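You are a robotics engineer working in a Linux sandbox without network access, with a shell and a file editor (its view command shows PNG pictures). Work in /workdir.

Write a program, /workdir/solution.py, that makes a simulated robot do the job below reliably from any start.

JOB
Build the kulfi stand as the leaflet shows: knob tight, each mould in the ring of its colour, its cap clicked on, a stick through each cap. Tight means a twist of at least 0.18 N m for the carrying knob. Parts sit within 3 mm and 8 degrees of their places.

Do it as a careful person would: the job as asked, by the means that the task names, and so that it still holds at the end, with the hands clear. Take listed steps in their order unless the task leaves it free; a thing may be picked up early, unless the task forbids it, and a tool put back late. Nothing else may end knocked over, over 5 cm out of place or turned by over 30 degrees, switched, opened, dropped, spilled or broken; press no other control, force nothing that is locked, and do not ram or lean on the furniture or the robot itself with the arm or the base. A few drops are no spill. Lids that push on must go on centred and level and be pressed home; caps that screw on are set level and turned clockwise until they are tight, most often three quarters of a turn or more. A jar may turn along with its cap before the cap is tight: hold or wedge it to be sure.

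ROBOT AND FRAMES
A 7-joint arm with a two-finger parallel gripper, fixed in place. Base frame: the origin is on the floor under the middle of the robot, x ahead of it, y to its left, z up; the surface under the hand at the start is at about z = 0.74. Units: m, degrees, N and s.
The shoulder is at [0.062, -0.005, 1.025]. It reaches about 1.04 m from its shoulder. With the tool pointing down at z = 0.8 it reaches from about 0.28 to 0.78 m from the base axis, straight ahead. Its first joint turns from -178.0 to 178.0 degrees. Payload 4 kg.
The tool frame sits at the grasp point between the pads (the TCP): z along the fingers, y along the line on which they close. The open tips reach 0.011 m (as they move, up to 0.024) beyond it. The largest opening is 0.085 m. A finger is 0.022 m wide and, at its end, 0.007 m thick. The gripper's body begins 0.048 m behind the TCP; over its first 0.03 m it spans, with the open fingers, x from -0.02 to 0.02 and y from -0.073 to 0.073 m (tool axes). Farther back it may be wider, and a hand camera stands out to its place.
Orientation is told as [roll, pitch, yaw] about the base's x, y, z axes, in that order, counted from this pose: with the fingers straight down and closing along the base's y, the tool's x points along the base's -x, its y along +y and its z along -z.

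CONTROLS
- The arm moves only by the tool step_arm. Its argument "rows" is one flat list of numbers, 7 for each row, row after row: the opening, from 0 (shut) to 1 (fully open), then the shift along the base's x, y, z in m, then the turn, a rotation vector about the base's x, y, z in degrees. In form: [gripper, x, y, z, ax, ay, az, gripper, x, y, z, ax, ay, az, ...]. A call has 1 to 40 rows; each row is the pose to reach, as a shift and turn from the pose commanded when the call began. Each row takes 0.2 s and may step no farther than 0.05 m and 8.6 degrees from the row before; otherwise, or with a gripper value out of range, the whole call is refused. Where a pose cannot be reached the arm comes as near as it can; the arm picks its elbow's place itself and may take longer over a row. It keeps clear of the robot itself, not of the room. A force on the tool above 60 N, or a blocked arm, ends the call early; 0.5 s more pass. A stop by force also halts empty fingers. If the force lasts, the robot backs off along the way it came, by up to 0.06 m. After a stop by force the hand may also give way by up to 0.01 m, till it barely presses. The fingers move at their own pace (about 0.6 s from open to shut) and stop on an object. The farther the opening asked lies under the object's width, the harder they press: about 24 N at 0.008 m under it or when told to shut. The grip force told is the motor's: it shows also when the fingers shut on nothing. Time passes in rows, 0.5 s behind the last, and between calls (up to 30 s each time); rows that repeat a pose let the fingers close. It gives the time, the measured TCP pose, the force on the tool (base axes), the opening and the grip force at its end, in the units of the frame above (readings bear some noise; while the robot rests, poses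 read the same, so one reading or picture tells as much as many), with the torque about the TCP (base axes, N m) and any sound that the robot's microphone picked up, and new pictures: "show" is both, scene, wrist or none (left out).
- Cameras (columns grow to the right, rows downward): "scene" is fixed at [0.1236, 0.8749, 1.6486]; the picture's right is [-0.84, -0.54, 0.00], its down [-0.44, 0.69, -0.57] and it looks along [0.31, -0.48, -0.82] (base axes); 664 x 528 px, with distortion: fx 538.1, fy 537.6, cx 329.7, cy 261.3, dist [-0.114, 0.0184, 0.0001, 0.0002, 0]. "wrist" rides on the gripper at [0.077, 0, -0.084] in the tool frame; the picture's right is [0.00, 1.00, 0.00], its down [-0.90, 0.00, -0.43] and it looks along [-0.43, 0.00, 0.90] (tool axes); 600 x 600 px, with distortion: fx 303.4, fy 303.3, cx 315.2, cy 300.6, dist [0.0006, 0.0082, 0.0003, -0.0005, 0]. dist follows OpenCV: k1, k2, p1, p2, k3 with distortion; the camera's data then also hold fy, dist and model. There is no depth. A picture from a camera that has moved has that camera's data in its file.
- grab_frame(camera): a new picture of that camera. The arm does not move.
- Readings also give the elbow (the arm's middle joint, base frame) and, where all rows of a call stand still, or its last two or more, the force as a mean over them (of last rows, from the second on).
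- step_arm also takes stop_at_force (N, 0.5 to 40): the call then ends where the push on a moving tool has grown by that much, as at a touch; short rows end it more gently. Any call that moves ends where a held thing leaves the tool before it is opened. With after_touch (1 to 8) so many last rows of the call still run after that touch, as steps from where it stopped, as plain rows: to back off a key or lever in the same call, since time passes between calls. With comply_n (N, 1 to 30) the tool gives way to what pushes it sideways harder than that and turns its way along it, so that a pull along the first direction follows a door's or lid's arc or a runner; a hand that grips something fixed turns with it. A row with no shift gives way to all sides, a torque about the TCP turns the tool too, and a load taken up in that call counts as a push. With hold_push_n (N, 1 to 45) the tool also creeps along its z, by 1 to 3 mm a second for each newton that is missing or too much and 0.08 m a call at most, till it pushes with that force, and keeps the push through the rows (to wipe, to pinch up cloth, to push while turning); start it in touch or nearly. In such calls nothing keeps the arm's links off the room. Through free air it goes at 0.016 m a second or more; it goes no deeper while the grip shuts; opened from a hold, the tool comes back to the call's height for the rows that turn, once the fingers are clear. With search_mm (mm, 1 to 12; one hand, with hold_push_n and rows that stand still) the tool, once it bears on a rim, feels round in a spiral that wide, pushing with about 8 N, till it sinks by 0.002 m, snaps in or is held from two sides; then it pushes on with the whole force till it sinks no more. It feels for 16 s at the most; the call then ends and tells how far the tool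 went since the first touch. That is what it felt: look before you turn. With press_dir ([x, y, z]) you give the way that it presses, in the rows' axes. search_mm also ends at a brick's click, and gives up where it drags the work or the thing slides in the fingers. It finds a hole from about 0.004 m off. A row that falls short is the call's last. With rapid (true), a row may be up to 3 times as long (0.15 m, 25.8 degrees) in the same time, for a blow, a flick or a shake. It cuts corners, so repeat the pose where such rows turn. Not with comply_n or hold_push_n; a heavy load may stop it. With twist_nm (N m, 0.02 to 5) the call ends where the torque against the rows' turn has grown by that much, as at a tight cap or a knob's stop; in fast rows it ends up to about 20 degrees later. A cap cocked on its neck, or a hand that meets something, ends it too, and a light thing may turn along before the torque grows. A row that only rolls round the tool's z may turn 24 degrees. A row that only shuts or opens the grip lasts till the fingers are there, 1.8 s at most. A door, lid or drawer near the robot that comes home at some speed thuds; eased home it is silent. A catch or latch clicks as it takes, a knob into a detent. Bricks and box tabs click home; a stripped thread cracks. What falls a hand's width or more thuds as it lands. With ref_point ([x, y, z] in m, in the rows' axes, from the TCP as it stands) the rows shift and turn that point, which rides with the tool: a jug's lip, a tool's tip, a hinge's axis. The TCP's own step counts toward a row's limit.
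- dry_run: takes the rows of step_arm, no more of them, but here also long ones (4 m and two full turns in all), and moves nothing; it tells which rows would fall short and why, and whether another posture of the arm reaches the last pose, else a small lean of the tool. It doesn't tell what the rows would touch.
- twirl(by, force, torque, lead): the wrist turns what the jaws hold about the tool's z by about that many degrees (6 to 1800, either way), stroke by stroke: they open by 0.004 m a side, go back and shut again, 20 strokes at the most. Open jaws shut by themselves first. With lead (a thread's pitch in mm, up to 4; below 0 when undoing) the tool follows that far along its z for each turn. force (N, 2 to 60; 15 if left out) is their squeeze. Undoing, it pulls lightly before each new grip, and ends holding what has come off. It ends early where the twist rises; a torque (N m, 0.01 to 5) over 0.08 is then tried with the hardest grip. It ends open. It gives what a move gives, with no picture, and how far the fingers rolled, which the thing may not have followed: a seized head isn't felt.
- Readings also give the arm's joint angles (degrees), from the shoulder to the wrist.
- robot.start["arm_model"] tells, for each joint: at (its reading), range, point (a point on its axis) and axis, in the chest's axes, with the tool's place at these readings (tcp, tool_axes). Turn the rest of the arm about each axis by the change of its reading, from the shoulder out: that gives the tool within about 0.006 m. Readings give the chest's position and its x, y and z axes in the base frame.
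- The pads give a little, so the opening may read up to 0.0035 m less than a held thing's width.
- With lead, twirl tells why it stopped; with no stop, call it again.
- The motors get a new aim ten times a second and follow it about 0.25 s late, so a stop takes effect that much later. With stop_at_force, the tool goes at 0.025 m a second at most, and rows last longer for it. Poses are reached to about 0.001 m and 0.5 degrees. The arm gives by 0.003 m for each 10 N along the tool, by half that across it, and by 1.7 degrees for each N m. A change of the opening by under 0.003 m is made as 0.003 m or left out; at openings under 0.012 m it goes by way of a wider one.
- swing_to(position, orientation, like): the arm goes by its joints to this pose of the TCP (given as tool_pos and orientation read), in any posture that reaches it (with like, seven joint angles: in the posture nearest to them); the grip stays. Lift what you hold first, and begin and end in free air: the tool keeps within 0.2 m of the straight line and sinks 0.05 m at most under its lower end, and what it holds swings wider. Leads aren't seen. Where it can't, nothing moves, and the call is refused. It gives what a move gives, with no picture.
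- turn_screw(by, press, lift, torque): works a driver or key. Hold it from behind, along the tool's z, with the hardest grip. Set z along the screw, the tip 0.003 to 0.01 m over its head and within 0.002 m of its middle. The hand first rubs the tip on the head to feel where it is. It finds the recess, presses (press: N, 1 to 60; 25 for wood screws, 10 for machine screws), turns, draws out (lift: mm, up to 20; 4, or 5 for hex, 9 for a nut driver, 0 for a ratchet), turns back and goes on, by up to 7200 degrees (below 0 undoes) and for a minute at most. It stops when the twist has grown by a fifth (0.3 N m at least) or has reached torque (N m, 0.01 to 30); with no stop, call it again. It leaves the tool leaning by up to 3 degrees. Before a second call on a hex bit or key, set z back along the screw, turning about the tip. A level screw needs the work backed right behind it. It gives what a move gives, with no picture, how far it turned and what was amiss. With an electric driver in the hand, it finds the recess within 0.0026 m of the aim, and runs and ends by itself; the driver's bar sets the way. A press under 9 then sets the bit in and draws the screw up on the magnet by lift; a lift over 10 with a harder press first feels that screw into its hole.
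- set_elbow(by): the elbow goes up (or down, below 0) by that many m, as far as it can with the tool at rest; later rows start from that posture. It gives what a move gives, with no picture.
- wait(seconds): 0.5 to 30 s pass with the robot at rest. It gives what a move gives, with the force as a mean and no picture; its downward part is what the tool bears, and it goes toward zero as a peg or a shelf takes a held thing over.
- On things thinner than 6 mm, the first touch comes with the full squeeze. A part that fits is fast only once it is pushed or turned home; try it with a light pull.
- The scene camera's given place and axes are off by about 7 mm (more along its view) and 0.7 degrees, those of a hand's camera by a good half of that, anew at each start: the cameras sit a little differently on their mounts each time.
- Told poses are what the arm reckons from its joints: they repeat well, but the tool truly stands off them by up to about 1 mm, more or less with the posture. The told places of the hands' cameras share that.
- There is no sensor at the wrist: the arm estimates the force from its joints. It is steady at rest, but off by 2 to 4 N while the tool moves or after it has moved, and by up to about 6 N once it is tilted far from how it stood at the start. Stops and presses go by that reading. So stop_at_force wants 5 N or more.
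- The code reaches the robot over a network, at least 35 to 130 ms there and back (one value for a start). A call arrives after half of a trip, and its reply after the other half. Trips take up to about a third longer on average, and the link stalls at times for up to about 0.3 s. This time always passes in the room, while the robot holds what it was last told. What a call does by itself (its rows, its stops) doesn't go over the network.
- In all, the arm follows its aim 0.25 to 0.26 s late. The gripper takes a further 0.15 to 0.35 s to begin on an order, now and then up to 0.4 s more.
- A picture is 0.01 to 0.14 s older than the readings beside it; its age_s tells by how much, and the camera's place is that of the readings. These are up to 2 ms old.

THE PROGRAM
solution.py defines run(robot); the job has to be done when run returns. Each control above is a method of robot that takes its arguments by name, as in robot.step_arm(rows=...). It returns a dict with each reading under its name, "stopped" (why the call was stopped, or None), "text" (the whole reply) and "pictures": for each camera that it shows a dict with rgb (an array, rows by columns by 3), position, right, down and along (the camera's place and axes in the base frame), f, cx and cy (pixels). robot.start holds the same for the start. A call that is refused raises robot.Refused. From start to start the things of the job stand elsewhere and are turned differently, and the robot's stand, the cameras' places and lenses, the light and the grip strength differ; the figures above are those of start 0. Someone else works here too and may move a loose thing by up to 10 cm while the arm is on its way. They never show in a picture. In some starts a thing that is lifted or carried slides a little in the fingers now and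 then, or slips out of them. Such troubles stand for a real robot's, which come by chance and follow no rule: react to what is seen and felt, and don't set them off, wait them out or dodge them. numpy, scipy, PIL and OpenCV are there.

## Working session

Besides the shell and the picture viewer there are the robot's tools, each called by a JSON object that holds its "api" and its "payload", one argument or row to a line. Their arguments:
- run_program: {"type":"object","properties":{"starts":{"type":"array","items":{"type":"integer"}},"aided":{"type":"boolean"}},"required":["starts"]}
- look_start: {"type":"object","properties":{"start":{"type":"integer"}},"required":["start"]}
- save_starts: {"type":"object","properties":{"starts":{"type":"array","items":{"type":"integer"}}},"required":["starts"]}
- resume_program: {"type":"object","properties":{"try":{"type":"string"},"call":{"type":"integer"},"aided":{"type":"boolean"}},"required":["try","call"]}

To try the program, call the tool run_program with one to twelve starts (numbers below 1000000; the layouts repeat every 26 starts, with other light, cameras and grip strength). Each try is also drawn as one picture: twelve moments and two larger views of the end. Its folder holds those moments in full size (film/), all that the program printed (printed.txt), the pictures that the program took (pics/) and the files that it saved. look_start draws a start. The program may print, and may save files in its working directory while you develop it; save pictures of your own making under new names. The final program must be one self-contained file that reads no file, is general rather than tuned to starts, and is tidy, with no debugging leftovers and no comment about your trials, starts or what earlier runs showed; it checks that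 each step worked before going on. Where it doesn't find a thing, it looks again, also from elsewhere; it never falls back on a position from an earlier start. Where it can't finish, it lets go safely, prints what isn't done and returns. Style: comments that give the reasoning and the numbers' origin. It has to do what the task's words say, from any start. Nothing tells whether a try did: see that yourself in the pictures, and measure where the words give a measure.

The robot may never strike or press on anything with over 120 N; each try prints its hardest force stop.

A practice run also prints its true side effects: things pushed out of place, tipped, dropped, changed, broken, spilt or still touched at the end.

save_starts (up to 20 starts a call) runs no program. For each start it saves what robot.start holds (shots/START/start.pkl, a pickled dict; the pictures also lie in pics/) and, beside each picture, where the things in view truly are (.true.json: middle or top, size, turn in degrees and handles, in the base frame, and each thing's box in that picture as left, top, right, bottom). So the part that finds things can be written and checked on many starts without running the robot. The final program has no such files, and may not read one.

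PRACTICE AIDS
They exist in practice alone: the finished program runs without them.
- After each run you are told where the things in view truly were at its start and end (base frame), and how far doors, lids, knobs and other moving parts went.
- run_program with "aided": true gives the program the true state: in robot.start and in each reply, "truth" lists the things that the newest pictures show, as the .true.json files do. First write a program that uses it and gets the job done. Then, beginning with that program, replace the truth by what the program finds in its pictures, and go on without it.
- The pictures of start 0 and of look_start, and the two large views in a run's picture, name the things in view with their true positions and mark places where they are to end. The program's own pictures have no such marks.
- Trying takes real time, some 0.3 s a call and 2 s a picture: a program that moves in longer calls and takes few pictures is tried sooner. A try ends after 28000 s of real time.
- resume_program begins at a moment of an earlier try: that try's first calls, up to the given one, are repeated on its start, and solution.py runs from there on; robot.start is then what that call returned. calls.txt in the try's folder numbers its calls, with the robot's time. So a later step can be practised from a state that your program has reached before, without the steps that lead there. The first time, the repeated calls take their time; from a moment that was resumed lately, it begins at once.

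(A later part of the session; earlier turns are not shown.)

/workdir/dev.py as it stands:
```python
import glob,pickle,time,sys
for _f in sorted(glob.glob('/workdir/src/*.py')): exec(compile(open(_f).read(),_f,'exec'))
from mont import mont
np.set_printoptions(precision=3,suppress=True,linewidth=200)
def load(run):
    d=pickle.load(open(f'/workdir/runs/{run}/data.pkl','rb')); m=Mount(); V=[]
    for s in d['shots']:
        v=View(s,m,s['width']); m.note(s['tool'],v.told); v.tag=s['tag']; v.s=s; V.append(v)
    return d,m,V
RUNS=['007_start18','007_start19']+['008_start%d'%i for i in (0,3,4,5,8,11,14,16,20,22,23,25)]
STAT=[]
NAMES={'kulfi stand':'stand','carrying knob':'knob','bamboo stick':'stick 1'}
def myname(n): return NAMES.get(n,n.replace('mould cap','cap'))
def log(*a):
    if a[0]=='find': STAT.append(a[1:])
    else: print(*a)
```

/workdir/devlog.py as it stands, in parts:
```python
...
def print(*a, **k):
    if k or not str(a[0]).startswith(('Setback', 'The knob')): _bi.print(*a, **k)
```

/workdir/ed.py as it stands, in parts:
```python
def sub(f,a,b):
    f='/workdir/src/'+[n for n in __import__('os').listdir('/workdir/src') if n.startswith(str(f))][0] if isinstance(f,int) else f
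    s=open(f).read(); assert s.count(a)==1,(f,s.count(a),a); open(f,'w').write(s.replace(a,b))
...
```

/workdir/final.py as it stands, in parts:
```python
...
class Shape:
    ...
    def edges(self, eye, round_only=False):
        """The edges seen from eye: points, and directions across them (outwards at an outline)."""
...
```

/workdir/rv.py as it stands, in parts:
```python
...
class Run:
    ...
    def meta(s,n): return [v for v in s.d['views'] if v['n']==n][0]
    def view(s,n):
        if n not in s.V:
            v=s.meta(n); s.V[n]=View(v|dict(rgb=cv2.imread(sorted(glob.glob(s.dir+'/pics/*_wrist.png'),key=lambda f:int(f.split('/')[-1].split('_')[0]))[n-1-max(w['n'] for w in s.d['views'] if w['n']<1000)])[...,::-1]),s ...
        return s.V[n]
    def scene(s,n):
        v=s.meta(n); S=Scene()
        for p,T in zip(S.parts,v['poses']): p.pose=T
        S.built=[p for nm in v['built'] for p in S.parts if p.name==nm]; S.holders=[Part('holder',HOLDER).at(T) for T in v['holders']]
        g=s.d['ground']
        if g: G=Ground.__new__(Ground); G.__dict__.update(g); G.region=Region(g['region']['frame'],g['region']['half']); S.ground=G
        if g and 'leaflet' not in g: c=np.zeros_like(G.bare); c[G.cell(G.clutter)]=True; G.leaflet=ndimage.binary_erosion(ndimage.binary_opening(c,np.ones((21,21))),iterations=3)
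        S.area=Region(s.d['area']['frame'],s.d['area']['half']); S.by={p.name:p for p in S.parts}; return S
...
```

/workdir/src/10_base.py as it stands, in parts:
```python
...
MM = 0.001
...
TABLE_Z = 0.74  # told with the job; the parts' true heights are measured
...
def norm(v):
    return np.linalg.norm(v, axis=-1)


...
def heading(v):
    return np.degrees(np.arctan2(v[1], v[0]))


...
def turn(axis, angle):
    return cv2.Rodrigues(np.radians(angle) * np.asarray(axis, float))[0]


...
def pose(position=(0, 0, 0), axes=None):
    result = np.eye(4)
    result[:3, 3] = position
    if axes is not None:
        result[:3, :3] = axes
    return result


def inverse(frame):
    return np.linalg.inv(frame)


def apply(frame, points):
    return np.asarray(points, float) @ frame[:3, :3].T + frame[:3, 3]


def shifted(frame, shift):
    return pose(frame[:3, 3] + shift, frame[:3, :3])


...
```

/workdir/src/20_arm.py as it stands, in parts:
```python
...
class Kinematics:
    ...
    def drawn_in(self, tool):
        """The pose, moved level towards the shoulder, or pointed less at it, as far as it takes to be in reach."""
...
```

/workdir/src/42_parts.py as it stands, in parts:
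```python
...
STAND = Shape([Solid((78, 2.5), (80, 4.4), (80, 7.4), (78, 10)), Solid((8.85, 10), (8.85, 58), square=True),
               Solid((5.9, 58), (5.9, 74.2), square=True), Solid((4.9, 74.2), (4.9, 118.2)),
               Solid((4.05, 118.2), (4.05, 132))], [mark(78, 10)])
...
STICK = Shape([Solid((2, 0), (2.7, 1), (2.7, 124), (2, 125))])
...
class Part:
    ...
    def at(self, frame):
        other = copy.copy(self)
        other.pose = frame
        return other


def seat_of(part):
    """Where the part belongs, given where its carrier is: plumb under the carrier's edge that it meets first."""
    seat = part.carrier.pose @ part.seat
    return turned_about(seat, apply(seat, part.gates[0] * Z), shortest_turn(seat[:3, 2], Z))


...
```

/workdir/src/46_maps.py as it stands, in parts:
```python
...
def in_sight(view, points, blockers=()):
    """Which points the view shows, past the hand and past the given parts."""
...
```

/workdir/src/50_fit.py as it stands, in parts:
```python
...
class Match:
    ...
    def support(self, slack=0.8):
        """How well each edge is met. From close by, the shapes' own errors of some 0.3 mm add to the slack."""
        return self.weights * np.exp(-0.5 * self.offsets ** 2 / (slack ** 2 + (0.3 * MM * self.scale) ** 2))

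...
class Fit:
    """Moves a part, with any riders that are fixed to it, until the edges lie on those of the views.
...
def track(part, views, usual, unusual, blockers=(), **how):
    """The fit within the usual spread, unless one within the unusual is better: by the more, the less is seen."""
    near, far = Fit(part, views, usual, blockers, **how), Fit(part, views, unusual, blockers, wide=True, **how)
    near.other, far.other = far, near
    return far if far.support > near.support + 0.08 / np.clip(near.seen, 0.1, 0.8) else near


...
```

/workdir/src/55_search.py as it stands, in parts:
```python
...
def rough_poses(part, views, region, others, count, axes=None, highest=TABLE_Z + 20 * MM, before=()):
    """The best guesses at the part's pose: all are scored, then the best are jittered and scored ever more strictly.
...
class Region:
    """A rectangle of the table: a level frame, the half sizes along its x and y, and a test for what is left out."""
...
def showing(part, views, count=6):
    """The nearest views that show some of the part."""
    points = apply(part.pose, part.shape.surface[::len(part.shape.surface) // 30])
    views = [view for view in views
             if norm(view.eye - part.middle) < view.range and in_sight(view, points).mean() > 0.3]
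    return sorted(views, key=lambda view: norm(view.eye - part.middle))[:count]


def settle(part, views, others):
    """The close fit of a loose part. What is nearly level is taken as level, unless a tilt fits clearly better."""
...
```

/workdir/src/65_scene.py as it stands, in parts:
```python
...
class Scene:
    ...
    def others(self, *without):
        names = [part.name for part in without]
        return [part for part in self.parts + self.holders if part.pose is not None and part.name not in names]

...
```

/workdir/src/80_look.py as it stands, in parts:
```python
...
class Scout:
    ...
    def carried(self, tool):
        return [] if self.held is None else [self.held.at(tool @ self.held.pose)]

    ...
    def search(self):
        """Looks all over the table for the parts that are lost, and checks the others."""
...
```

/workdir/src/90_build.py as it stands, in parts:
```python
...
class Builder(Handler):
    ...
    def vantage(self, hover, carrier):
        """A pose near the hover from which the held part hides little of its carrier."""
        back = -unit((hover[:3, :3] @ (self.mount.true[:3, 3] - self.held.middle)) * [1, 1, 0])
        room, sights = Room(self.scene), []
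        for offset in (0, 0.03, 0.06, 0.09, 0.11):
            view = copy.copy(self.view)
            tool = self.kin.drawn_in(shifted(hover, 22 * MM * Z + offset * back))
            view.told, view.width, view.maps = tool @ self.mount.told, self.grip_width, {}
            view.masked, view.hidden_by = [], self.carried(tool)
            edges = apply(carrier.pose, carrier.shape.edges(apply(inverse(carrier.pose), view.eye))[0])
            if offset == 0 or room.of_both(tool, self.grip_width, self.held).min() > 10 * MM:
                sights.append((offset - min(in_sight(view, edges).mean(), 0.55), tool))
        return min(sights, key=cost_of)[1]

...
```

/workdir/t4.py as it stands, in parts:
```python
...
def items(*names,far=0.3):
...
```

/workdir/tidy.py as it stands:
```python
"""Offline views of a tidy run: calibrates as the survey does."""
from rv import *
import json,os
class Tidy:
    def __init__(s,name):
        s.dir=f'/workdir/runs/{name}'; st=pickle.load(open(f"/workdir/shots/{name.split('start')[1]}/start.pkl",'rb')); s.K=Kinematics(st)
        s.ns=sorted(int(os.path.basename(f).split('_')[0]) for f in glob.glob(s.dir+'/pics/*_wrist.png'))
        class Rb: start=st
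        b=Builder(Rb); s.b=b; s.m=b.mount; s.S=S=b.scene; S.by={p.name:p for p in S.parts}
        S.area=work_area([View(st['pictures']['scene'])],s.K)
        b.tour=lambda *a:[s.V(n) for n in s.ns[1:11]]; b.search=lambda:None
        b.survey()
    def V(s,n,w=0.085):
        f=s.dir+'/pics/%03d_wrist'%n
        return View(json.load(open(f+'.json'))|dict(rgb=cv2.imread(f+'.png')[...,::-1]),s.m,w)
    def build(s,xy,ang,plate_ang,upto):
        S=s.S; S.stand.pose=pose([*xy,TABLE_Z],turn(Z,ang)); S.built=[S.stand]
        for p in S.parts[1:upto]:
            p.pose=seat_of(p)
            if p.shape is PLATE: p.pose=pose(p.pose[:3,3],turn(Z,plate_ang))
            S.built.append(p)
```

```bash
cd /workdir && cat res3.py; cat > t93.py <<'E'
from tidy import *
import re
def parts_support(fit,k=4):
    z=np.concatenate([m.local[:,2] for m in fit.matches]); s=np.concatenate([m.support() for m in fit.matches])
    b=np.minimum((z/STICK.height*k).astype(int),k-1)
    return np.array([s[b==i].mean() if (b==i).sum()>10 else np.nan for i in range(k)]).round(2)
_h=holds_up
import dev
def hu(fit,views,others):
    r=_h(fit,views,others)
    if fit.part.shape is STICK and fit.support>.35: print('   ',r,fit.part.middle,round(fit.part.tilt),'sup %.2f seen %.1f'%(fit.support,fit.seen),parts_support(fit))
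    return r
dev.holds_up=hu
T=Tidy('052_start170'); S=T.S
a=heading(np.array([.604-.553,-.403+.397]))-45
T.build((.553,-.397),-139,a,13)
for ns in ((453,455,458,460),(496,499,501,503),(518,521,523,525),(581,584,586,588),(603,606,608,610)):
    W=[T.V(n) for n in ns]; p=S.parts[13]; p.pose=None; print(ns)
    c=np.mean([w.eye for w in W],0)
    for frame,score in rough_poses(p,W,Region(pose([.6,-.2,TABLE_Z]),(.2,.2)),S.others(p),5,before=S.first_views):
        g=p.at(frame); near=showing(g,W)
        if len(near)>1: hu(settle(g,near,S.others(p)),near,S.others(p))
print('TRUE')
for f in sorted(glob.glob('runs/02[4-9]*/log.txt')+glob.glob('runs/0[3-5]*/log.txt')):
    R=None
    for l in open(f):
        m=re.search(r'find (stick[a-z ]*) \[([^]]*)\] \[([^]]*)\] err \[([^]]*)\] tilt (\S+)/(\S+) pic (\d+)',l)
        if m and float(m[5])>30 and norm(np.array(m[4].split(),float))<15:
            try:
                R=R or Run(f[5:-8]); n=int(m[7]); S=R.scene(n+1); p=S.by[m[1]]
                if p.pose is None or norm(p.middle/MM-np.array(m[3].split(),float))>6: continue
                near=showing(p,[R.view(k) for k in range(n-3,n+1)])
                if len(near)<2: continue
                print(f[5:-8],n,end=''); hu(Fit(p,near,(.3,.3,.3,.3,.3,.3),S.others(p)),near,S.others(p))
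            except Exception as e: pass
E
export OMP_NUM_THREADS=1 OPENBLAS_NUM_THREADS=1; python t93.py 2>&1 | grep -v grounded | cut -c1-150; grep -h -A8 "== stick" runs/051*/log.txt | grep closed | awk '{print $3}' | sort -n | uniq -c | tr '\n' ' '
```

```text
"""python res3.py RUN:CALL:'names':maxtries ... : a harness for several resumes, told apart by the chest's place."""
import pickle,sys,base64,zlib,os,glob
L=[]
for a in sys.argv[1:]:
    run,call,names,most=a.split(':'); call=int(call)
    d=pickle.load(open(f'runs/{run}/dev.pkl','rb')); v=[v for v in d['views'] if v['call']<=call and not v['held']][-1]
    d['start'].pop('truth',None)
    t=[l for l in open(f'runs/{run}/calls.txt')]
    L.append(dict(d,views=None,snaps=None,v=v,names=names.split(','),most=int(most))); print(run,'resume at call',v['call'])
blob=base64.b64encode(zlib.compress(pickle.dumps(L)))
os.system('./mk.sh')
open('solution.py','a').write(f'''
import base64, zlib
_L = pickle.loads(zlib.decompress(base64.b64decode({blob!r})))
def _build(self):
    d, v, S = _D, _D['v'], self.scene
    self.mount.__dict__.update(d['mount']); self.arm.opening = min(self.arm.width, .085)
    for p, T in zip(S.parts, v['poses']): p.pose = T
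    S.built = [p for nm in v['built'] for p in S.parts if p.name == nm]; S.holders = [Part('holder', HOLDER).at(T) for T in v['holders']]
    self.fastened = set(p for p in S.built if p.shape in (KNOB, CAP)); S.lost = dict.fromkeys(p for p in S.parts if p.pose is None)
    S.area = Region(d['area']['frame'], d['area']['half']); S.checked = set(S.loose())
    g = d['ground']; G = S.ground = Ground.__new__(Ground); G.__dict__.update(g); G.region = Region(g['region']['frame'], g['region']['half'])
    if 'leaflet' not in g:
        c = np.zeros_like(G.bare); c[G.cell(G.clutter)] = True
        G.leaflet = ndimage.binary_erosion(ndimage.binary_opening(c, np.ones((21, 21))), iterations=3)
    for p in S.lost:
        T = [t for t in v['truth'] or [] if p.name.startswith(_N.get(t['name'], t['name'].replace('mould cap', 'cap'))) and ('stick' not in p.name or t['tilt'] > 10)]
        if T: S.lost[p] = np.array(T[0]['centre'])
    for p in S.parts:
        if '!' + p.name in d['names']: S.lose(p)
    d['names'] = [n.strip('!') for n in d['names']]
    nxt = self.next_part
    def only(tries, most):
        if all(any(p.name == n for p in S.built) for n in d['names']) or self.held is None and sum(tries.values()) > d['most']: return None
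        want = [p for p in S.parts if p.name in d['names'] and p not in S.built]
        return nxt(tries, most) if self.held else want[0]
    self.next_part = only; self.assemble(TRIES)
Builder.build = _build
_run2 = run
def run(robot):
    global _D
    r = robot.step_arm(rows=[min(robot.start['width'] / .085, 1), 0, 0, 0, 0, 0, 0], show='wrist')
    _D = min(_L, key=lambda d: norm(np.subtract(d['v']['position'], r['pictures']['wrist']['position'])))
    robot.start = dict(_D['start'], **r); _run2(robot)
''')
    True [ 0.355 -0.465  0.812] 0 sup 0.79 seen 2.6 [ nan 0.84 0.92 0.73]
    True [ 0.38  -0.44   0.812] 1 sup 0.72 seen 2.0 [ nan 0.73 0.78 0.73]
    True [ 0.33  -0.49   0.812] 0 sup 0.81 seen 2.8 [ nan 0.87 0.92 0.75]
    True [ 0.38  -0.44   0.812] 1 sup 0.72 seen 2.0 [ nan 0.73 0.77 0.73]
    True [ 0.306 -0.515  0.812] 0 sup 0.83 seen 2.7 [ nan 0.94 0.93 0.75]
    True [ 0.38  -0.44   0.812] 1 sup 0.72 seen 2.0 [ nan 0.72 0.77 0.73]
(453, 455, 458, 460)
    True [ 0.464 -0.392  0.743] 90 sup 0.74 seen 3.5 [0.57 0.79 0.84 0.86]
    True [ 0.467 -0.379  0.74 ] 95 sup 0.61 seen 3.5 [0.58 0.83 0.8  0.48]
    True [ 0.604 -0.28   0.755] 90 sup 0.50 seen 2.0 [0.42 0.62 0.65 0.45]
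    True [ 0.622 -0.297  0.754] 90 sup 0.50 seen 2.0 [0.44 0.68 0.59 0.43]
    True [ 0.465 -0.391  0.731] 79 sup 0.61 seen 3.5 [0.29 0.74 0.76 0.87]
(496, 499, 501, 503)
    False [ 0.611 -0.015  0.745] 83 sup 0.68 seen 1.4 [0.7  0.82 0.61 0.72]
    True [ 0.621 -0.008  0.743] 81 sup 0.70 seen 1.6 [0.57 0.8  0.65 0.81]
    False [ 0.606 -0.02   0.752] 90 sup 0.62 seen 1.3 [ nan 0.67 0.6  0.69]
    False [ 0.608 -0.055  0.776] 79 sup 0.45 seen 1.9 [0.25 0.44 0.64 0.43]
    False [ 0.615 -0.012  0.742] 80 sup 0.66 seen 1.6 [0.58 0.89 0.58 0.71]
(518, 521, 523, 525)
    False [ 0.692 -0.375  0.756] 90 sup 0.61 seen 0.1 [nan nan nan nan]
    False [ 0.598 -0.029  0.755] 96 sup 0.60 seen 1.6 [0.17 0.76 0.65 0.76]
    False [ 0.68  -0.369  0.761] 90 sup 0.62 seen 0.1 [nan nan nan nan]
    False [ 0.702 -0.382  0.754] 90 sup 0.71 seen 0.2 [nan nan nan nan]
    False [ 0.712 -0.394  0.753] 90 sup 0.54 seen 0.3 [ nan  nan  nan 0.58]
(581, 584, 586, 588)
    True [ 0.614 -0.013  0.75 ] 84 sup 0.69 seen 3.6 [0.72 0.79 0.77 0.59]
    True [ 0.619 -0.007  0.736] 94 sup 0.61 seen 3.6 [0.69 0.72 0.67 0.47]
    True [ 0.659 -0.189  0.757] 90 sup 0.49 seen 3.5 [0.62 0.65 0.64 0.  ]
(603, 606, 608, 610)
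    True [ 0.617 -0.011  0.745] 90 sup 0.78 seen 3.6 [0.83 0.82 0.89 0.67]
    True [ 0.617 -0.011  0.745] 90 sup 0.78 seen 3.6 [0.83 0.82 0.89 0.67]
    True [ 0.617 -0.011  0.745] 90 sup 0.78 seen 3.6 [0.83 0.82 0.89 0.68]
    True [ 0.616 -0.011  0.746] 90 sup 0.71 seen 3.6 [0.76 0.79 0.76 0.61]
    False [ 0.535 -0.262  0.901] 7 sup 0.45 seen 2.1 [0.55 0.41 0.18 0.56]
TRUE
024_start52 118    True [0.611 0.212 0.742] 90 sup 0.69 seen 4.0 [0.69 0.66 0.67 0.73]
024_start52 124    True [0.603 0.185 0.755] 90 sup 0.56 seen 4.0 [0.56 0.62 0.62 0.5 ]
024_start52 133    True [0.427 0.306 0.742] 90 sup 0.82 seen 4.0 [0.81 0.81 0.81 0.86]
024_start52 150    True [0.632 0.19  0.753] 92 sup 0.74 seen 4.0 [0.62 0.68 0.85 0.83]
024_start52 156    True [0.633 0.188 0.754] 90 sup 0.65 seen 4.0 [0.48 0.6  0.87 0.74]
024_start52 179    True [0.611 0.212 0.742] 90 sup 0.73 seen 3.7 [0.76 0.75 0.69 0.73]
024_start52 185    True [0.509 0.382 0.742] 90 sup 0.83 seen 3.5 [0.88 0.82 0.83 0.82]
024_start52 218    True [0.467 0.318 0.742] 91 sup 0.86 seen 3.7 [0.89 0.89 0.87 0.84]
024_start52 244    True [0.611 0.212 0.742] 90 sup 0.68 seen 4.0 [0.71 0.59 0.7  0.7 ]
024_start53 112    True [0.677 0.13  0.748] 84 sup 0.69 seen 2.9 [0.56 0.63 0.87 0.74]
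024_start53 118    True [0.674 0.127 0.75 ] 83 sup 0.64 seen 3.0 [0.68 0.79 0.82 0.52]
024_start55 133    True [ 0.327 -0.64   0.833] 90 sup 0.84 seen 3.9 [0.86 0.9  0.89 0.78]
024_start55 154    True [ 0.363 -0.413  0.743] 90 sup 0.84 seen 3.8 [0.86 0.85 0.85 0.83]
024_start55 160    True [ 0.357 -0.428  0.744] 90 sup 0.82 seen 4.0 [0.84 0.84 0.88 0.79]
024_start55 166    True [ 0.358 -0.427  0.743] 90 sup 0.84 seen 4.0 [0.85 0.88 0.83 0.84]
024_start58 118    True [0.759 0.304 0.743] 90 sup 0.72 seen 3.5 [0.7  0.86 0.73 0.68]
024_start58 145    True [0.76  0.311 0.744] 88 sup 0.66 seen 3.6 [0.47 0.84 0.77 0.67]
024_start58 179    True [0.762 0.303 0.744] 90 sup 0.65 seen 3.6 [0.64 0.83 0.59 0.64]
024_start59 95    True [0.676 0.206 0.752] 97 sup 0.73 seen 3.4 [0.71 0.87 0.88 0.51]
024_start59 101    True [0.674 0.208 0.752] 97 sup 0.72 seen 3.3 [0.66 0.86 0.9  0.53]
024_start59 118    True [0.666 0.172 0.754] 90 sup 0.51 seen 4.0 [0.55 0.59 0.67 0.35]
024_start59 177    True [0.67  0.22  0.742] 90 sup 0.75 seen 3.2 [0.78 0.73 0.81 0.71]
024_start61 113    True [0.614 0.158 0.754] 90 sup 0.76 seen 4.0 [0.81 0.88 0.84 0.62]
024_start62 94    True [0.637 0.126 0.754] 90 sup 0.76 seen 4.0 [0.9  0.8  0.77 0.63]
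024_start65 205    True [0.709 0.13  0.743] 90 sup 0.80 seen 3.4 [0.84 0.85 0.73 0.8 ]
024_start65 243    True [0.709 0.129 0.743] 90 sup 0.82 seen 3.4 [0.86 0.82 0.72 0.88]
024_start65 308    True [0.709 0.129 0.743] 90 sup 0.79 seen 3.4 [0.82 0.79 0.68 0.85]
026_start52 4    True [0.611 0.212 0.742] 90 sup 0.67 seen 4.0 [0.71 0.59 0.7  0.69]
026_start52 10    True [0.606 0.225 0.754] 79 sup 0.47 seen 3.2 [0.58 0.53 0.42 0.28]
027_start52 4    True [0.611 0.212 0.742] 90 sup 0.70 seen 4.0 [0.71 0.62 0.73 0.73]
027_start52 10    True [0.554 0.226 0.742] 90 sup 0.75 seen 3.7 [0.85 0.77 0.8  0.58]
027_start52 19    True [0.429 0.304 0.742] 90 sup 0.83 seen 4.0 [0.84 0.79 0.84 0.85]
034_start66 82    True [ 0.497 -0.476  0.742] 89 sup 0.68 seen 2.7 [0.76 0.75 0.69 0.63]
034_start66 88    True [ 0.491 -0.469  0.743] 90 sup 0.72 seen 3.5 [0.82 0.68 0.7  0.69]
034_start66 94    True [ 0.488 -0.461  0.742] 90 sup 0.80 seen 3.3 [0.77 0.82 0.73 0.89]
034_start66 100    True [ 0.485 -0.457  0.742] 90 sup 0.77 seen 3.3 [0.84 0.72 0.59 0.82]
034_start66 122    True [ 0.485 -0.457  0.743] 90 sup 0.78 seen 3.4 [0.78 0.74 0.68 0.87]
034_start66 128    True [ 0.483 -0.454  0.742] 90 sup 0.76 seen 3.3 [0.78 0.71 0.7  0.82]
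034_start66 134    True [ 0.479 -0.454  0.742] 90 sup 0.72 seen 3.6 [0.77 0.72 0.67 0.71]
034_start66 140    True [ 0.478 -0.455  0.742] 90 sup 0.67 seen 3.8 [0.72 0.67 0.62 0.67]
034_start66 146    True [ 0.476 -0.453  0.742] 90 sup 0.72 seen 3.8 [0.76 0.71 0.64 0.75]
034_start66 156    True [ 0.472 -0.441  0.742] 90 sup 0.70 seen 3.4 [0.68 0.75 0.7  0.7 ]
034_start66 162    True [ 0.471 -0.437  0.742] 90 sup 0.72 seen 3.5 [0.74 0.74 0.64 0.75]
034_start66 168    True [ 0.477 -0.433  0.742] 89 sup 0.70 seen 3.0 [0.75 0.68 0.65 0.68]
034_start66 174    True [ 0.478 -0.43   0.742] 90 sup 0.65 seen 2.9 [0.75 0.51 0.51 0.68]
034_start66 180    True [ 0.476 -0.431  0.742] 91 sup 0.71 seen 3.0 [0.75 0.61 0.67 0.75]
034_start67 126    True [0.827 0.496 0.751] 82 sup 0.80 seen 2.2 [0.86 0.96 0.77 0.77]
034_start67 135    True [0.83  0.496 0.75 ] 83 sup 0.77 seen 4.0 [0.77 0.73 0.76 0.83]
034_start67 141    True [0.734 0.175 0.742] 90 sup 0.76 seen 3.3 [0.71 0.79 0.77 0.83]
034_start67 147    True [0.734 0.175 0.742] 90 sup 0.81 seen 3.3 [0.87 0.8  0.81 0.79]
034_start67 153    True [0.734 0.175 0.742] 90 sup 0.81 seen 3.3 [0.83 0.77 0.79 0.86]
034_start67 159    True [0.74  0.176 0.742] 90 sup 0.82 seen 3.4 [0.82 0.81 0.78 0.88]
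034_start67 178    True [0.74  0.176 0.742] 90 sup 0.80 seen 3.3 [0.81 0.72 0.82 0.87]
034_start67 184    True [0.741 0.176 0.742] 90 sup 0.79 seen 3.3 [0.82 0.7  0.76 0.87]
034_start67 190    True [0.74  0.176 0.742] 90 sup 0.83 seen 3.3 [0.83 0.74 0.84 0.91]
034_start67 196    True [0.744 0.178 0.742] 90 sup 0.81 seen 3.3 [0.83 0.72 0.76 0.9 ]
034_start67 202    True [0.745 0.178 0.742] 90 sup 0.80 seen 3.3 [0.81 0.72 0.79 0.88]
034_start67 212    True [0.747 0.178 0.742] 90 sup 0.80 seen 3.3 [0.79 0.68 0.87 0.87]
034_start67 229    True [0.747 0.179 0.742] 90 sup 0.81 seen 3.3 [0.82 0.67 0.85 0.89]
034_start67 235    True [0.749 0.178 0.742] 90 sup 0.80 seen 3.3 [0.82 0.71 0.8  0.87]
034_start67 241    True [0.748 0.179 0.742] 90 sup 0.82 seen 3.3 [0.82 0.74 0.84 0.89]
034_start67 247    True [0.749 0.178 0.742] 90 sup 0.77 seen 3.3 [0.78 0.71 0.75 0.83]
034_start68 99    True [0.586 0.185 0.753] 90 sup 0.81 seen 3.6 [0.72 0.83 0.85 0.92]
034_start68 116    True [0.592 0.213 0.75 ] 84 sup 0.78 seen 3.8 [0.65 0.87 0.9  0.78]
034_start69 88    True [0.64  0.164 0.742] 90 sup 0.77 seen 4.0 [0.85 0.78 0.76 0.72]
034_start69 94    True [0.639 0.166 0.742] 90 sup 0.80 seen 4.0 [0.81 0.79 0.84 0.79]
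034_start69 100    True [0.65  0.171 0.742] 90 sup 0.77 seen 3.8 [0.79 0.77 0.68 0.83]
034_start69 106    True [0.587 0.092 0.753] 90 sup 0.82 seen 3.9 [0.68 0.9  0.91 0.87]
034_start69 119    True [0.546 0.246 0.743] 90 sup 0.83 seen 4.0 [0.85 0.83 0.82 0.83]
034_start69 134    True [0.65  0.171 0.742] 90 sup 0.77 seen 3.8 [0.84 0.77 0.66 0.79]
034_start69 150    True [0.642 0.18  0.742] 90 sup 0.76 seen 3.2 [0.8  0.72 0.8  0.78]
034_start69 156    True [0.644 0.181 0.742] 90 sup 0.79 seen 3.0 [0.85 0.76 0.8  0.76]
034_start69 166    True [0.645 0.181 0.742] 90 sup 0.80 seen 3.0 [0.85 0.76 0.8  0.8 ]
034_start69 172    True [0.647 0.175 0.742] 90 sup 0.75 seen 3.4 [0.75 0.73 0.7  0.81]
034_start69 178    True [0.647 0.174 0.743] 90 sup 0.73 seen 3.5 [0.67 0.77 0.74 0.81]
034_start69 184    True [0.647 0.174 0.742] 90 sup 0.75 seen 3.5 [0.81 0.73 0.68 0.78]
034_start69 190    True [0.649 0.175 0.745] 90 sup 0.66 seen 3.5 [0.68 0.69 0.75 0.58]
034_start70 162    True [0.633 0.204 0.743] 90 sup 0.83 seen 2.8 [0.84 0.85 0.87 0.83]
034_start70 175    True [0.621 0.179 0.749] 96 sup 0.76 seen 3.5 [0.71 0.89 0.87 0.69]
034_start71 78    True [0.608 0.316 0.832] 90 sup 0.84 seen 3.9 [0.85 0.9  0.89 0.78]
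034_start71 91    True [0.583 0.16  0.754] 90 sup 0.72 seen 3.6 [0.58 0.87 0.82 0.74]
034_start83 139    True [ 0.352 -0.518  0.755] 89 sup 0.67 seen 3.9 [0.82 0.85 0.72 0.42]
034_start83 156    True [ 0.362 -0.458  0.75 ] 97 sup 0.75 seen 4.0 [0.67 0.9  0.76 0.78]
034_start86 96    True [0.631 0.1   0.743] 90 sup 0.81 seen 4.0 [0.81 0.81 0.83 0.82]
034_start86 102    True [0.631 0.108 0.743] 90 sup 0.81 seen 4.0 [0.83 0.81 0.84 0.81]
034_start86 108    True [0.588 0.124 0.742] 90 sup 0.79 seen 3.5 [0.84 0.84 0.78 0.71]
036_start72 142    True [ 0.314 -0.564  0.752] 81 sup 0.68 seen 3.1 [0.82 0.67 0.69 0.49]
036_start72 148    True [ 0.317 -0.566  0.742] 90 sup 0.83 seen 3.2 [0.79 0.85 0.81 0.89]
036_start72 157    True [ 0.454 -0.461  0.742] 90 sup 0.78 seen 3.3 [0.77 0.83 0.79 0.8 ]
036_start72 163    True [ 0.192 -0.443  0.753] 90 sup 0.65 seen 3.9 [0.63 0.42 0.67 0.79]
036_start72 173    True [ 0.229 -0.486  0.754] 90 sup 0.72 seen 3.6 [0.68 0.63 0.82 0.8 ]
036_start72 189    True [ 0.677 -0.402  0.753] 80 sup 0.82 seen 4.0 [0.81 0.82 0.76 0.91]
036_start74 106    True [0.769 0.075 0.742] 90 sup 0.81 seen 4.0 [0.83 0.82 0.82 0.82]
036_start74 115    True [0.578 0.146 0.823] 74 sup 0.85 seen 3.4 [0.9  0.84 0.72 0.91]
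036_start76 205    True [ 0.352 -0.544  0.742] 91 sup 0.80 seen 3.4 [0.76 0.75 0.79 0.89]
036_start76 212    True [ 0.592 -0.423  0.742] 90 sup 0.81 seen 4.0 [0.88 0.83 0.81 0.75]
036_start76 218    True [ 0.593 -0.431  0.742] 90 sup 0.86 seen 4.0 [0.94 0.88 0.88 0.81]
036_start76 224    True [ 0.593 -0.431  0.742] 90 sup 0.85 seen 4.0 [0.88 0.86 0.82 0.85]
036_start76 234    True [ 0.593 -0.434  0.742] 90 sup 0.85 seen 4.0 [0.9  0.9  0.85 0.78]
036_start76 240    True [ 0.593 -0.437  0.742] 90 sup 0.81 seen 4.0 [0.78 0.78 0.83 0.87]
036_start76 258    True [ 0.594 -0.44   0.742] 90 sup 0.81 seen 4.0 [0.75 0.8  0.85 0.89]
036_start76 344    True [ 0.594 -0.44   0.742] 90 sup 0.79 seen 4.0 [0.94 0.84 0.78 0.67]
036_start78 108    True [0.577 0.242 0.742] 90 sup 0.81 seen 4.0 [0.74 0.8  0.83 0.9 ]
036_start79 176    True [0.582 0.129 0.805] 90 sup 0.73 seen 1.7 [0.74 0.67 0.79 0.84]
043_start89 381    True [0.51  0.252 0.743] 90 sup 0.81 seen 4.0 [0.87 0.81 0.85 0.74]
043_start90 122    True [0.549 0.171 0.788] 41 sup 0.85 seen 4.0 [0.74 0.91 0.93 0.9 ]
043_start91 94    True [0.684 0.276 0.806] 90 sup 0.69 seen 3.3 [0.52 0.8  0.87 0.77]
043_start92 120    True [ 0.477 -0.392  0.744] 92 sup 0.68 seen 3.6 [0.64 0.63 0.67 0.81]
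043_start92 137    True [ 0.571 -0.176  0.753] 90 sup 0.62 seen 3.9 [0.76 0.58 0.58 0.53]
043_start94 174    True [0.566 0.173 0.753] 90 sup 0.70 seen 4.0 [0.81 0.62 0.6  0.72]
043_start95 120    True [0.574 0.162 0.752] 82 sup 0.71 seen 3.6 [0.72 0.88 0.84 0.53]
043_start95 146    True [0.48  0.194 0.749] 86 sup 0.71 seen 4.0 [0.75 0.7  0.73 0.7 ]
043_start95 199    True [0.483 0.199 0.743] 90 sup 0.70 seen 3.3 [0.79 0.75 0.72 0.62]
043_start96 110    True [0.614 0.115 0.753] 89 sup 0.81 seen 3.9 [0.85 0.84 0.8  0.78]
051_start100 129    True [0.758 0.232 0.805] 90 sup 0.68 seen 3.4 [0.59 0.7  0.71 0.81]
051_start100 135    True [ 0.581 -0.265  0.751] 98 sup 0.87 seen 4.0 [0.92 0.91 0.88 0.82]
051_start101 153    True [ 0.589 -0.068  0.754] 90 sup 0.68 seen 4.0 [0.66 0.89 0.75 0.54]
051_start101 170    True [0.599 0.046 0.754] 90 sup 0.70 seen 4.0 [0.8  0.79 0.79 0.53]
051_start102 120    True [ 0.268 -0.653  0.742] 90 sup 0.76 seen 4.0 [0.78 0.76 0.75 0.77]
051_start89 130    True [0.709 0.533 0.753] 90 sup 0.86 seen 3.6 [0.88 0.91 0.93 0.78]
051_start97 89    True [0.6   0.473 0.753] 90 sup 0.67 seen 4.0 [0.75 0.62 0.64 0.65]
051_start98 104    True [ 0.21  -0.494  0.754] 90 sup 0.60 seen 3.2 [0.44 0.61 0.73 0.67]
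051_start98 131    True [ 0.211 -0.497  0.754] 90 sup 0.71 seen 3.7 [0.77 0.7  0.71 0.69]
051_start98 137    True [ 0.254 -0.568  0.753] 98 sup 0.78 seen 3.4 [0.79 0.91 0.89 0.58]
051_start98 150    True [ 0.226 -0.518  0.752] 93 sup 0.71 seen 3.9 [0.55 0.75 0.83 0.8 ]
051_start99 114    True [ 0.216 -0.599  0.753] 89 sup 0.64 seen 4.0 [0.48 0.7  0.76 0.72]
051_start99 127    True [ 0.28  -0.619  0.742] 90 sup 0.82 seen 2.6 [0.87 0.86 0.75 0.84]
051_start99 133    True [ 0.645 -0.409  0.754] 90 sup 0.63 seen 4.0 [0.81 0.77 0.55 0.43]
      6 5.1       2 5.2       7 5.3      12 5.5      15 5.6      12 5.7 
```

```bash
cd /workdir && cat > t94.py <<'E'
from tidy import *
import re
def own(S,v):
    d=S.by['drip dish']
    fit=track(S.stand,[v],(1.5,1.5,.3,0,0,0),(6,6,.3,0,0,0),S.others(S.stand,d),riders=[d])
    m=fit.matches[0]; return round(m.share,2),round(m.support().mean(),2),round(fit.seen,2),round(fit.support,2)
T=Tidy('052_start163'); S=T.S; d=S.by['drip dish']; d.pose=seat_of(d); print('163',own(S,T.V(58,.04)))
d.pose=None
out=[]
for f in sorted(glob.glob('runs/02[89]*/log.txt')+glob.glob('runs/0[3-5]*/log.txt')):
    m=re.search(r'== drip dish.*?placed pic (\d+)',open(f).read(),re.S)
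    if not m: continue
    try:
        R=Run(f[5:-8]); n=int(m[1]); out.append(own(R.scene(n),R.view(n)))
    except Exception as e: print(f,e)
out=np.array(out); print(len(out)); print(np.percentile(out,[0,5,50,95,100],axis=0))
E
export OMP_NUM_THREADS=1 OPENBLAS_NUM_THREADS=1; python t94.py 2>&1 | grep -v grounded | cut -c1-150; cat ed.py
```

```text
163 (np.float64(0.66), np.float64(0.35), np.float64(1.25), np.float64(0.39))
runs/028_start122/log.txt [Errno 2] No such file or directory: '/workdir/runs/028_start122/dev.pkl'
runs/028_start125/log.txt [Errno 2] No such file or directory: '/workdir/runs/028_start125/dev.pkl'
56
[[0.21  0.49  0.21  0.5  ]
 [0.58  0.518 1.21  0.55 ]
 [0.73  0.69  1.43  0.66 ]
 [0.81  0.812 1.48  0.75 ]
 [0.81  0.83  1.49  0.78 ]]
def sub(f,a,b):
    f='/workdir/src/'+[n for n in __import__('os').listdir('/workdir/src') if n.startswith(str(f))][0] if isinstance(f,int) else f
    s=open(f).read(); assert s.count(a)==1,(f,s.count(a),a); open(f,'w').write(s.replace(a,b))
def between(f,a,b,new):
    f='/workdir/src/'+[n for n in __import__('os').listdir('/workdir/src') if n.startswith(str(f))][0] if isinstance(f,int) else f
    s=open(f).read(); i=s.index(a); j=s.index(b,i+1) if b else len(s); open(f,'w').write(s[:i]+new+s[j:])
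```

```bash
cd /workdir && sed -i 's/m=fit.matches\[0\]; return .*/m=fit.matches[0]; k=m.local[:,2]>.03; return int(k.sum()),round(m.support()[k].mean(),2),round(m.share,2),round(m.support().mean(),2)/' t94.py; export OMP_NUM_THREADS=1 OPENBLAS_NUM_THREADS=1; python t94.py 2>&1 | grep -v grounded | cut -c1-150
```

```text
163 (76, np.float64(0.39), np.float64(0.66), np.float64(0.35))
runs/028_start122/log.txt [Errno 2] No such file or directory: '/workdir/runs/028_start122/dev.pkl'
runs/028_start125/log.txt [Errno 2] No such file or directory: '/workdir/runs/028_start125/dev.pkl'
56
[[ 71.      0.41    0.21    0.49 ]
 [119.75    0.46    0.58    0.518]
 [175.      0.67    0.73    0.69 ]
 [198.25    0.837   0.81    0.812]
 [207.      0.91    0.81    0.83 ]]
```

```bash
cd /workdir && cat > t95.py <<'E'
import glob,re,numpy as np,collections
rows=collections.defaultdict(list)
for f in sorted(glob.glob('runs/02[2-9]*/log.txt')+glob.glob('runs/0[3-5]*/log.txt')):
    cur='';k=0
    for l in open(f):
        if '==' in l: cur=re.sub('(blue|green|red|yellow) ','',re.search(r'== (.*?) (final|REST)',l)[1]); k=0
        if 'final look' in l: cur='end'; k=0
        m=re.search(r' stand pic (\d+) \[([^]]*)\] sup (\S+)/\S+ seen (\S+)',l)
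        if m and k<3: rows[cur,k].append((float(m[3]),float(m[4]))); k+=1
for k,r in rows.items():
    r=np.array(r); print(k,len(r),'sup',np.percentile(r[:,0],[0,2,5,50]).round(2),'seen',np.percentile(r[:,1],[0,2,5,50]).round(2))
E
python t95.py
```

```text
('cap', 0) 252 sup [0.29 0.6  0.63 0.74] seen [1.3  1.5  1.8  3.75]
('cap', 1) 241 sup [0.61 0.62 0.65 0.73] seen [2.2 2.7 3.1 5.5]
('cap', 2) 239 sup [0.49 0.61 0.63 0.71] seen [2.  2.2 2.4 3.4]
('drip dish', 0) 66 sup [0.   0.13 0.46 0.67] seen [0.   0.09 0.32 0.5 ]
('drip dish', 1) 66 sup [0.   0.15 0.51 0.68] seen [0.   0.09 0.32 0.5 ]
('drip dish', 2) 65 sup [0.5  0.51 0.56 0.66] seen [0.4 1.2 1.2 1.4]
('holder plate', 0) 66 sup [0.41 0.48 0.51 0.66] seen [0.4 0.6 0.7 1.1]
('holder plate', 1) 66 sup [0.43 0.48 0.51 0.66] seen [0.4 0.6 0.7 1.1]
('holder plate', 2) 66 sup [0.47 0.57 0.74 0.82] seen [0.9 0.9 0.9 1. ]
('spacer tube', 0) 85 sup [0.7  0.71 0.75 0.86] seen [0.4 0.5 0.5 1.1]
('spacer tube', 1) 85 sup [0.04 0.67 0.74 0.86] seen [0.8 0.9 1.  2.1]
('spacer tube', 2) 70 sup [0.7  0.73 0.75 0.85] seen [1.3  1.5  1.55 1.8 ]
('knob', 0) 60 sup [0.72 0.77 0.79 0.86] seen [1.7 1.7 1.7 1.8]
('knob', 1) 60 sup [0.71 0.74 0.77 0.86] seen [1.8  3.12 3.3  3.4 ]
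('knob', 2) 59 sup [0.68 0.72 0.74 0.83] seen [1.9 2.  2.  2.1]
('mould', 0) 252 sup [0.41 0.72 0.74 0.8 ] seen [0.7 0.9 1.2 2.6]
('mould', 1) 252 sup [0.37 0.69 0.72 0.79] seen [1.6  1.9  2.31 5.1 ]
('mould', 2) 241 sup [0.39 0.66 0.67 0.74] seen [1.6 1.8 2.1 3.4]
('stick for the cap', 0) 254 sup [0.32 0.49 0.53 0.65] seen [0.5  1.71 3.76 5.8 ]
('stick for the cap', 1) 253 sup [0.38 0.53 0.57 0.7 ] seen [1.5  3.1  3.56 6.1 ]
('stick for the cap', 2) 100 sup [0.49 0.55 0.55 0.7 ] seen [1.5  2.89 3.1  5.8 ]
('end', 0) 60 sup [0.4  0.5  0.53 0.58] seen [ 7.8  25.64 30.9  35.3 ]
('', 0) 3 sup [0.53 0.53 0.53 0.54] seen [30.6 30.6 30.6 30.6]
```

```bash
cd /workdir && python - <<'E'
from ed import *
sub(90,'''        for offset in (0, 0.03, 0.06, 0.09, 0.11):
            view = copy.copy(self.view)
            tool = self.kin.drawn_in(shifted(hover, 22 * MM * Z + offset * back))
''','''        for offset, side in ((0, 0), *itertools.product((0.03, 0.06, 0.09, 0.12), (0, -45, 45, -90, 90))):
            view = copy.copy(self.view)
            tool = self.kin.drawn_in(shifted(hover, 22 * MM * Z + offset * turn(Z, side) @ back))
''')
sub(90,"min(in_sight(view, edges).mean(), 0.55), tool))","min(in_sight(view, edges).mean(), 0.6), tool))")
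E
cat > t96.py <<'E'
from tidy import *
import re,time
out=[]
for f in sorted(glob.glob('runs/02[489]*/log.txt')+glob.glob('runs/0[3-5]*/log.txt')):
    m=re.search(r'== drip dish.*? stand pic (\d+) .*?seen (\S+)',open(f).read(),re.S)
    if not m: continue
    try: R=Run(f[5:-8])
    except Exception: continue
    n=int(m[1]); b=Builder.__new__(Builder); b.scene=S=R.scene(n); b.mount=R.m; b.kin=R.K; b.view=R.view(n); b.grip_width=.0277
    b.held=S.by['drip dish'].at(R.meta(n)['held'][1]); hover=R.view(n+1).tool
    t=time.time(); tool=b.vantage(hover,S.stand); t=time.time()-t
    v=copy.copy(b.view); v.told,v.maps=tool@R.m.told,{}; v.hidden_by=b.carried(tool)
    e=apply(S.stand.pose,STAND.edges(apply(inverse(S.stand.pose),v.eye))[0])
    out.append((float(m[2]),in_sight(v,e,S.others(S.stand)).mean(),norm((tool-hover)[:2,3]),t))
out=np.array(out); print(len(out)); print(np.percentile(out,[0,5,15,25,50,95,100],axis=0))
E
export OMP_NUM_THREADS=1 OPENBLAS_NUM_THREADS=1; python t96.py 2>&1 | cut -c1-150; grep -n -A22 "def drawn_in" src/20_arm.py src/10_base.py | cut -c1-150; grep -n -A32 "def route" src/70_plan.py
```

```text
64
[[0.    0.36  0.    0.058]
 [0.315 0.429 0.03  0.064]
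 [0.4   0.506 0.043 0.066]
 [0.4   0.533 0.06  0.067]
 [0.5   0.578 0.12  0.068]
 [0.7   0.761 0.12  0.078]
 [0.7   0.787 0.12  0.079]]
src/20_arm.py:58:    def drawn_in(self, tool):
src/20_arm.py-59-        """The pose, moved level towards the shoulder, or pointed less at it, as far as it takes to be in reach."""
src/20_arm.py-60-        inwards = -towards(self.azimuth(tool[:3, 3] - self.hand * tool[:3, 2]))
src/20_arm.py-61-        for _ in range(300):
src/20_arm.py-62-            q = self.joints(tool)
src/20_arm.py-63-            if q[5] > self.HIGH[5] + 4 and tool[:3, 2] @ inwards > 0.1:
src/20_arm.py-64-                tool = turned_about(tool, tool[:3, 3], turn(cross(Z, inwards), 1))
src/20_arm.py-65-            elif q[3] < self.LOW[3] - 4:
src/20_arm.py-66-                tool = shifted(tool, 1.5 * MM * inwards)
src/20_arm.py-67-            else:
src/20_arm.py-68-                break
src/20_arm.py-69-        return tool
src/20_arm.py-70-
src/20_arm.py-71-    def arc(self, start, end):
src/20_arm.py-72-        """Poses from start to end, round the shoulder, spinning the way that does not wind the wrist up."""
src/20_arm.py-73-        a, b = self.polar(start), self.polar(end)
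src/20_arm.py-74-        count = int(np.ceil(max(gap(start, end)[0] / 0.025, np.abs(b - a).max() / 6.0, 1)))
src/20_arm.py-75-        return [self.drawn_in(self.from_polar(a + (b - a) * i / count)) for i in range(1, count)] + [end]
src/20_arm.py-76-
src/20_arm.py-77-
src/20_arm.py-78-class Arm:
src/20_arm.py-79-    """Moves the tool through poses. Rows count from the pose last commanded, which is not told, so aim tracks it."""
src/20_arm.py-80-
318:    def route(self, start, end, room_at):
319-        """Up, round and down, no higher than it takes to pass all with room to spare: the way up, and the rest."""
320-        def passes(poses, need, leaving=False):
321-            return all(self.kin.margin(tool) > least_margin and room_at(tool, leaving).min() >= need for tool in poses)
322-
323-        least_margin = min(-6, self.kin.margin(start) - 3, self.kin.margin(end) - 3)
324-        tight = [min(room.min() - 1.5 * MM, LEAST_ROOM) for room in (room_at(start, True), room_at(end))]
325-        aside = self.way_out(start, lambda tool: room_at(tool, True))
326-        lowest = max(aside[-1][2, 3], end[2, 3])
327-        for need, detour in ((18 * MM, False), (18 * MM, True), (8 * MM, False), (8 * MM, True)):
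328-            for height in np.arange(lowest, max(lowest, 1.1) + 0.05, 0.015):
329-                up, down = aside[:-1] + self.column(aside[-1], height), self.column(end, height)
330-                stops = [up[-1], down[-1]]
331-                if detour:  # in front of the boards, fingers down
332-                    stops[1:1] = [self.kin.from_polar([self.kin.azimuth(tool[:3, 3]), 0.45, height, 0, 0, 0, 0])
333-                                  for tool in stops]
334-                across = [tool for a, b in zip(stops, stops[1:]) for tool in self.kin.arc(a, b)]
335-                if (passes(across[::3], need) and passes(up[-1:] + across, need) and passes(across[:5], need, True)
336-                        and passes(up[1:], tight[0], True) and passes(down[1:], tight[1])):
337-                    return up, across + down[::-1]  # the corner's pose comes twice, or the arm's lag would cut it
338-        raise Setback("there is no free way for the hand")
```

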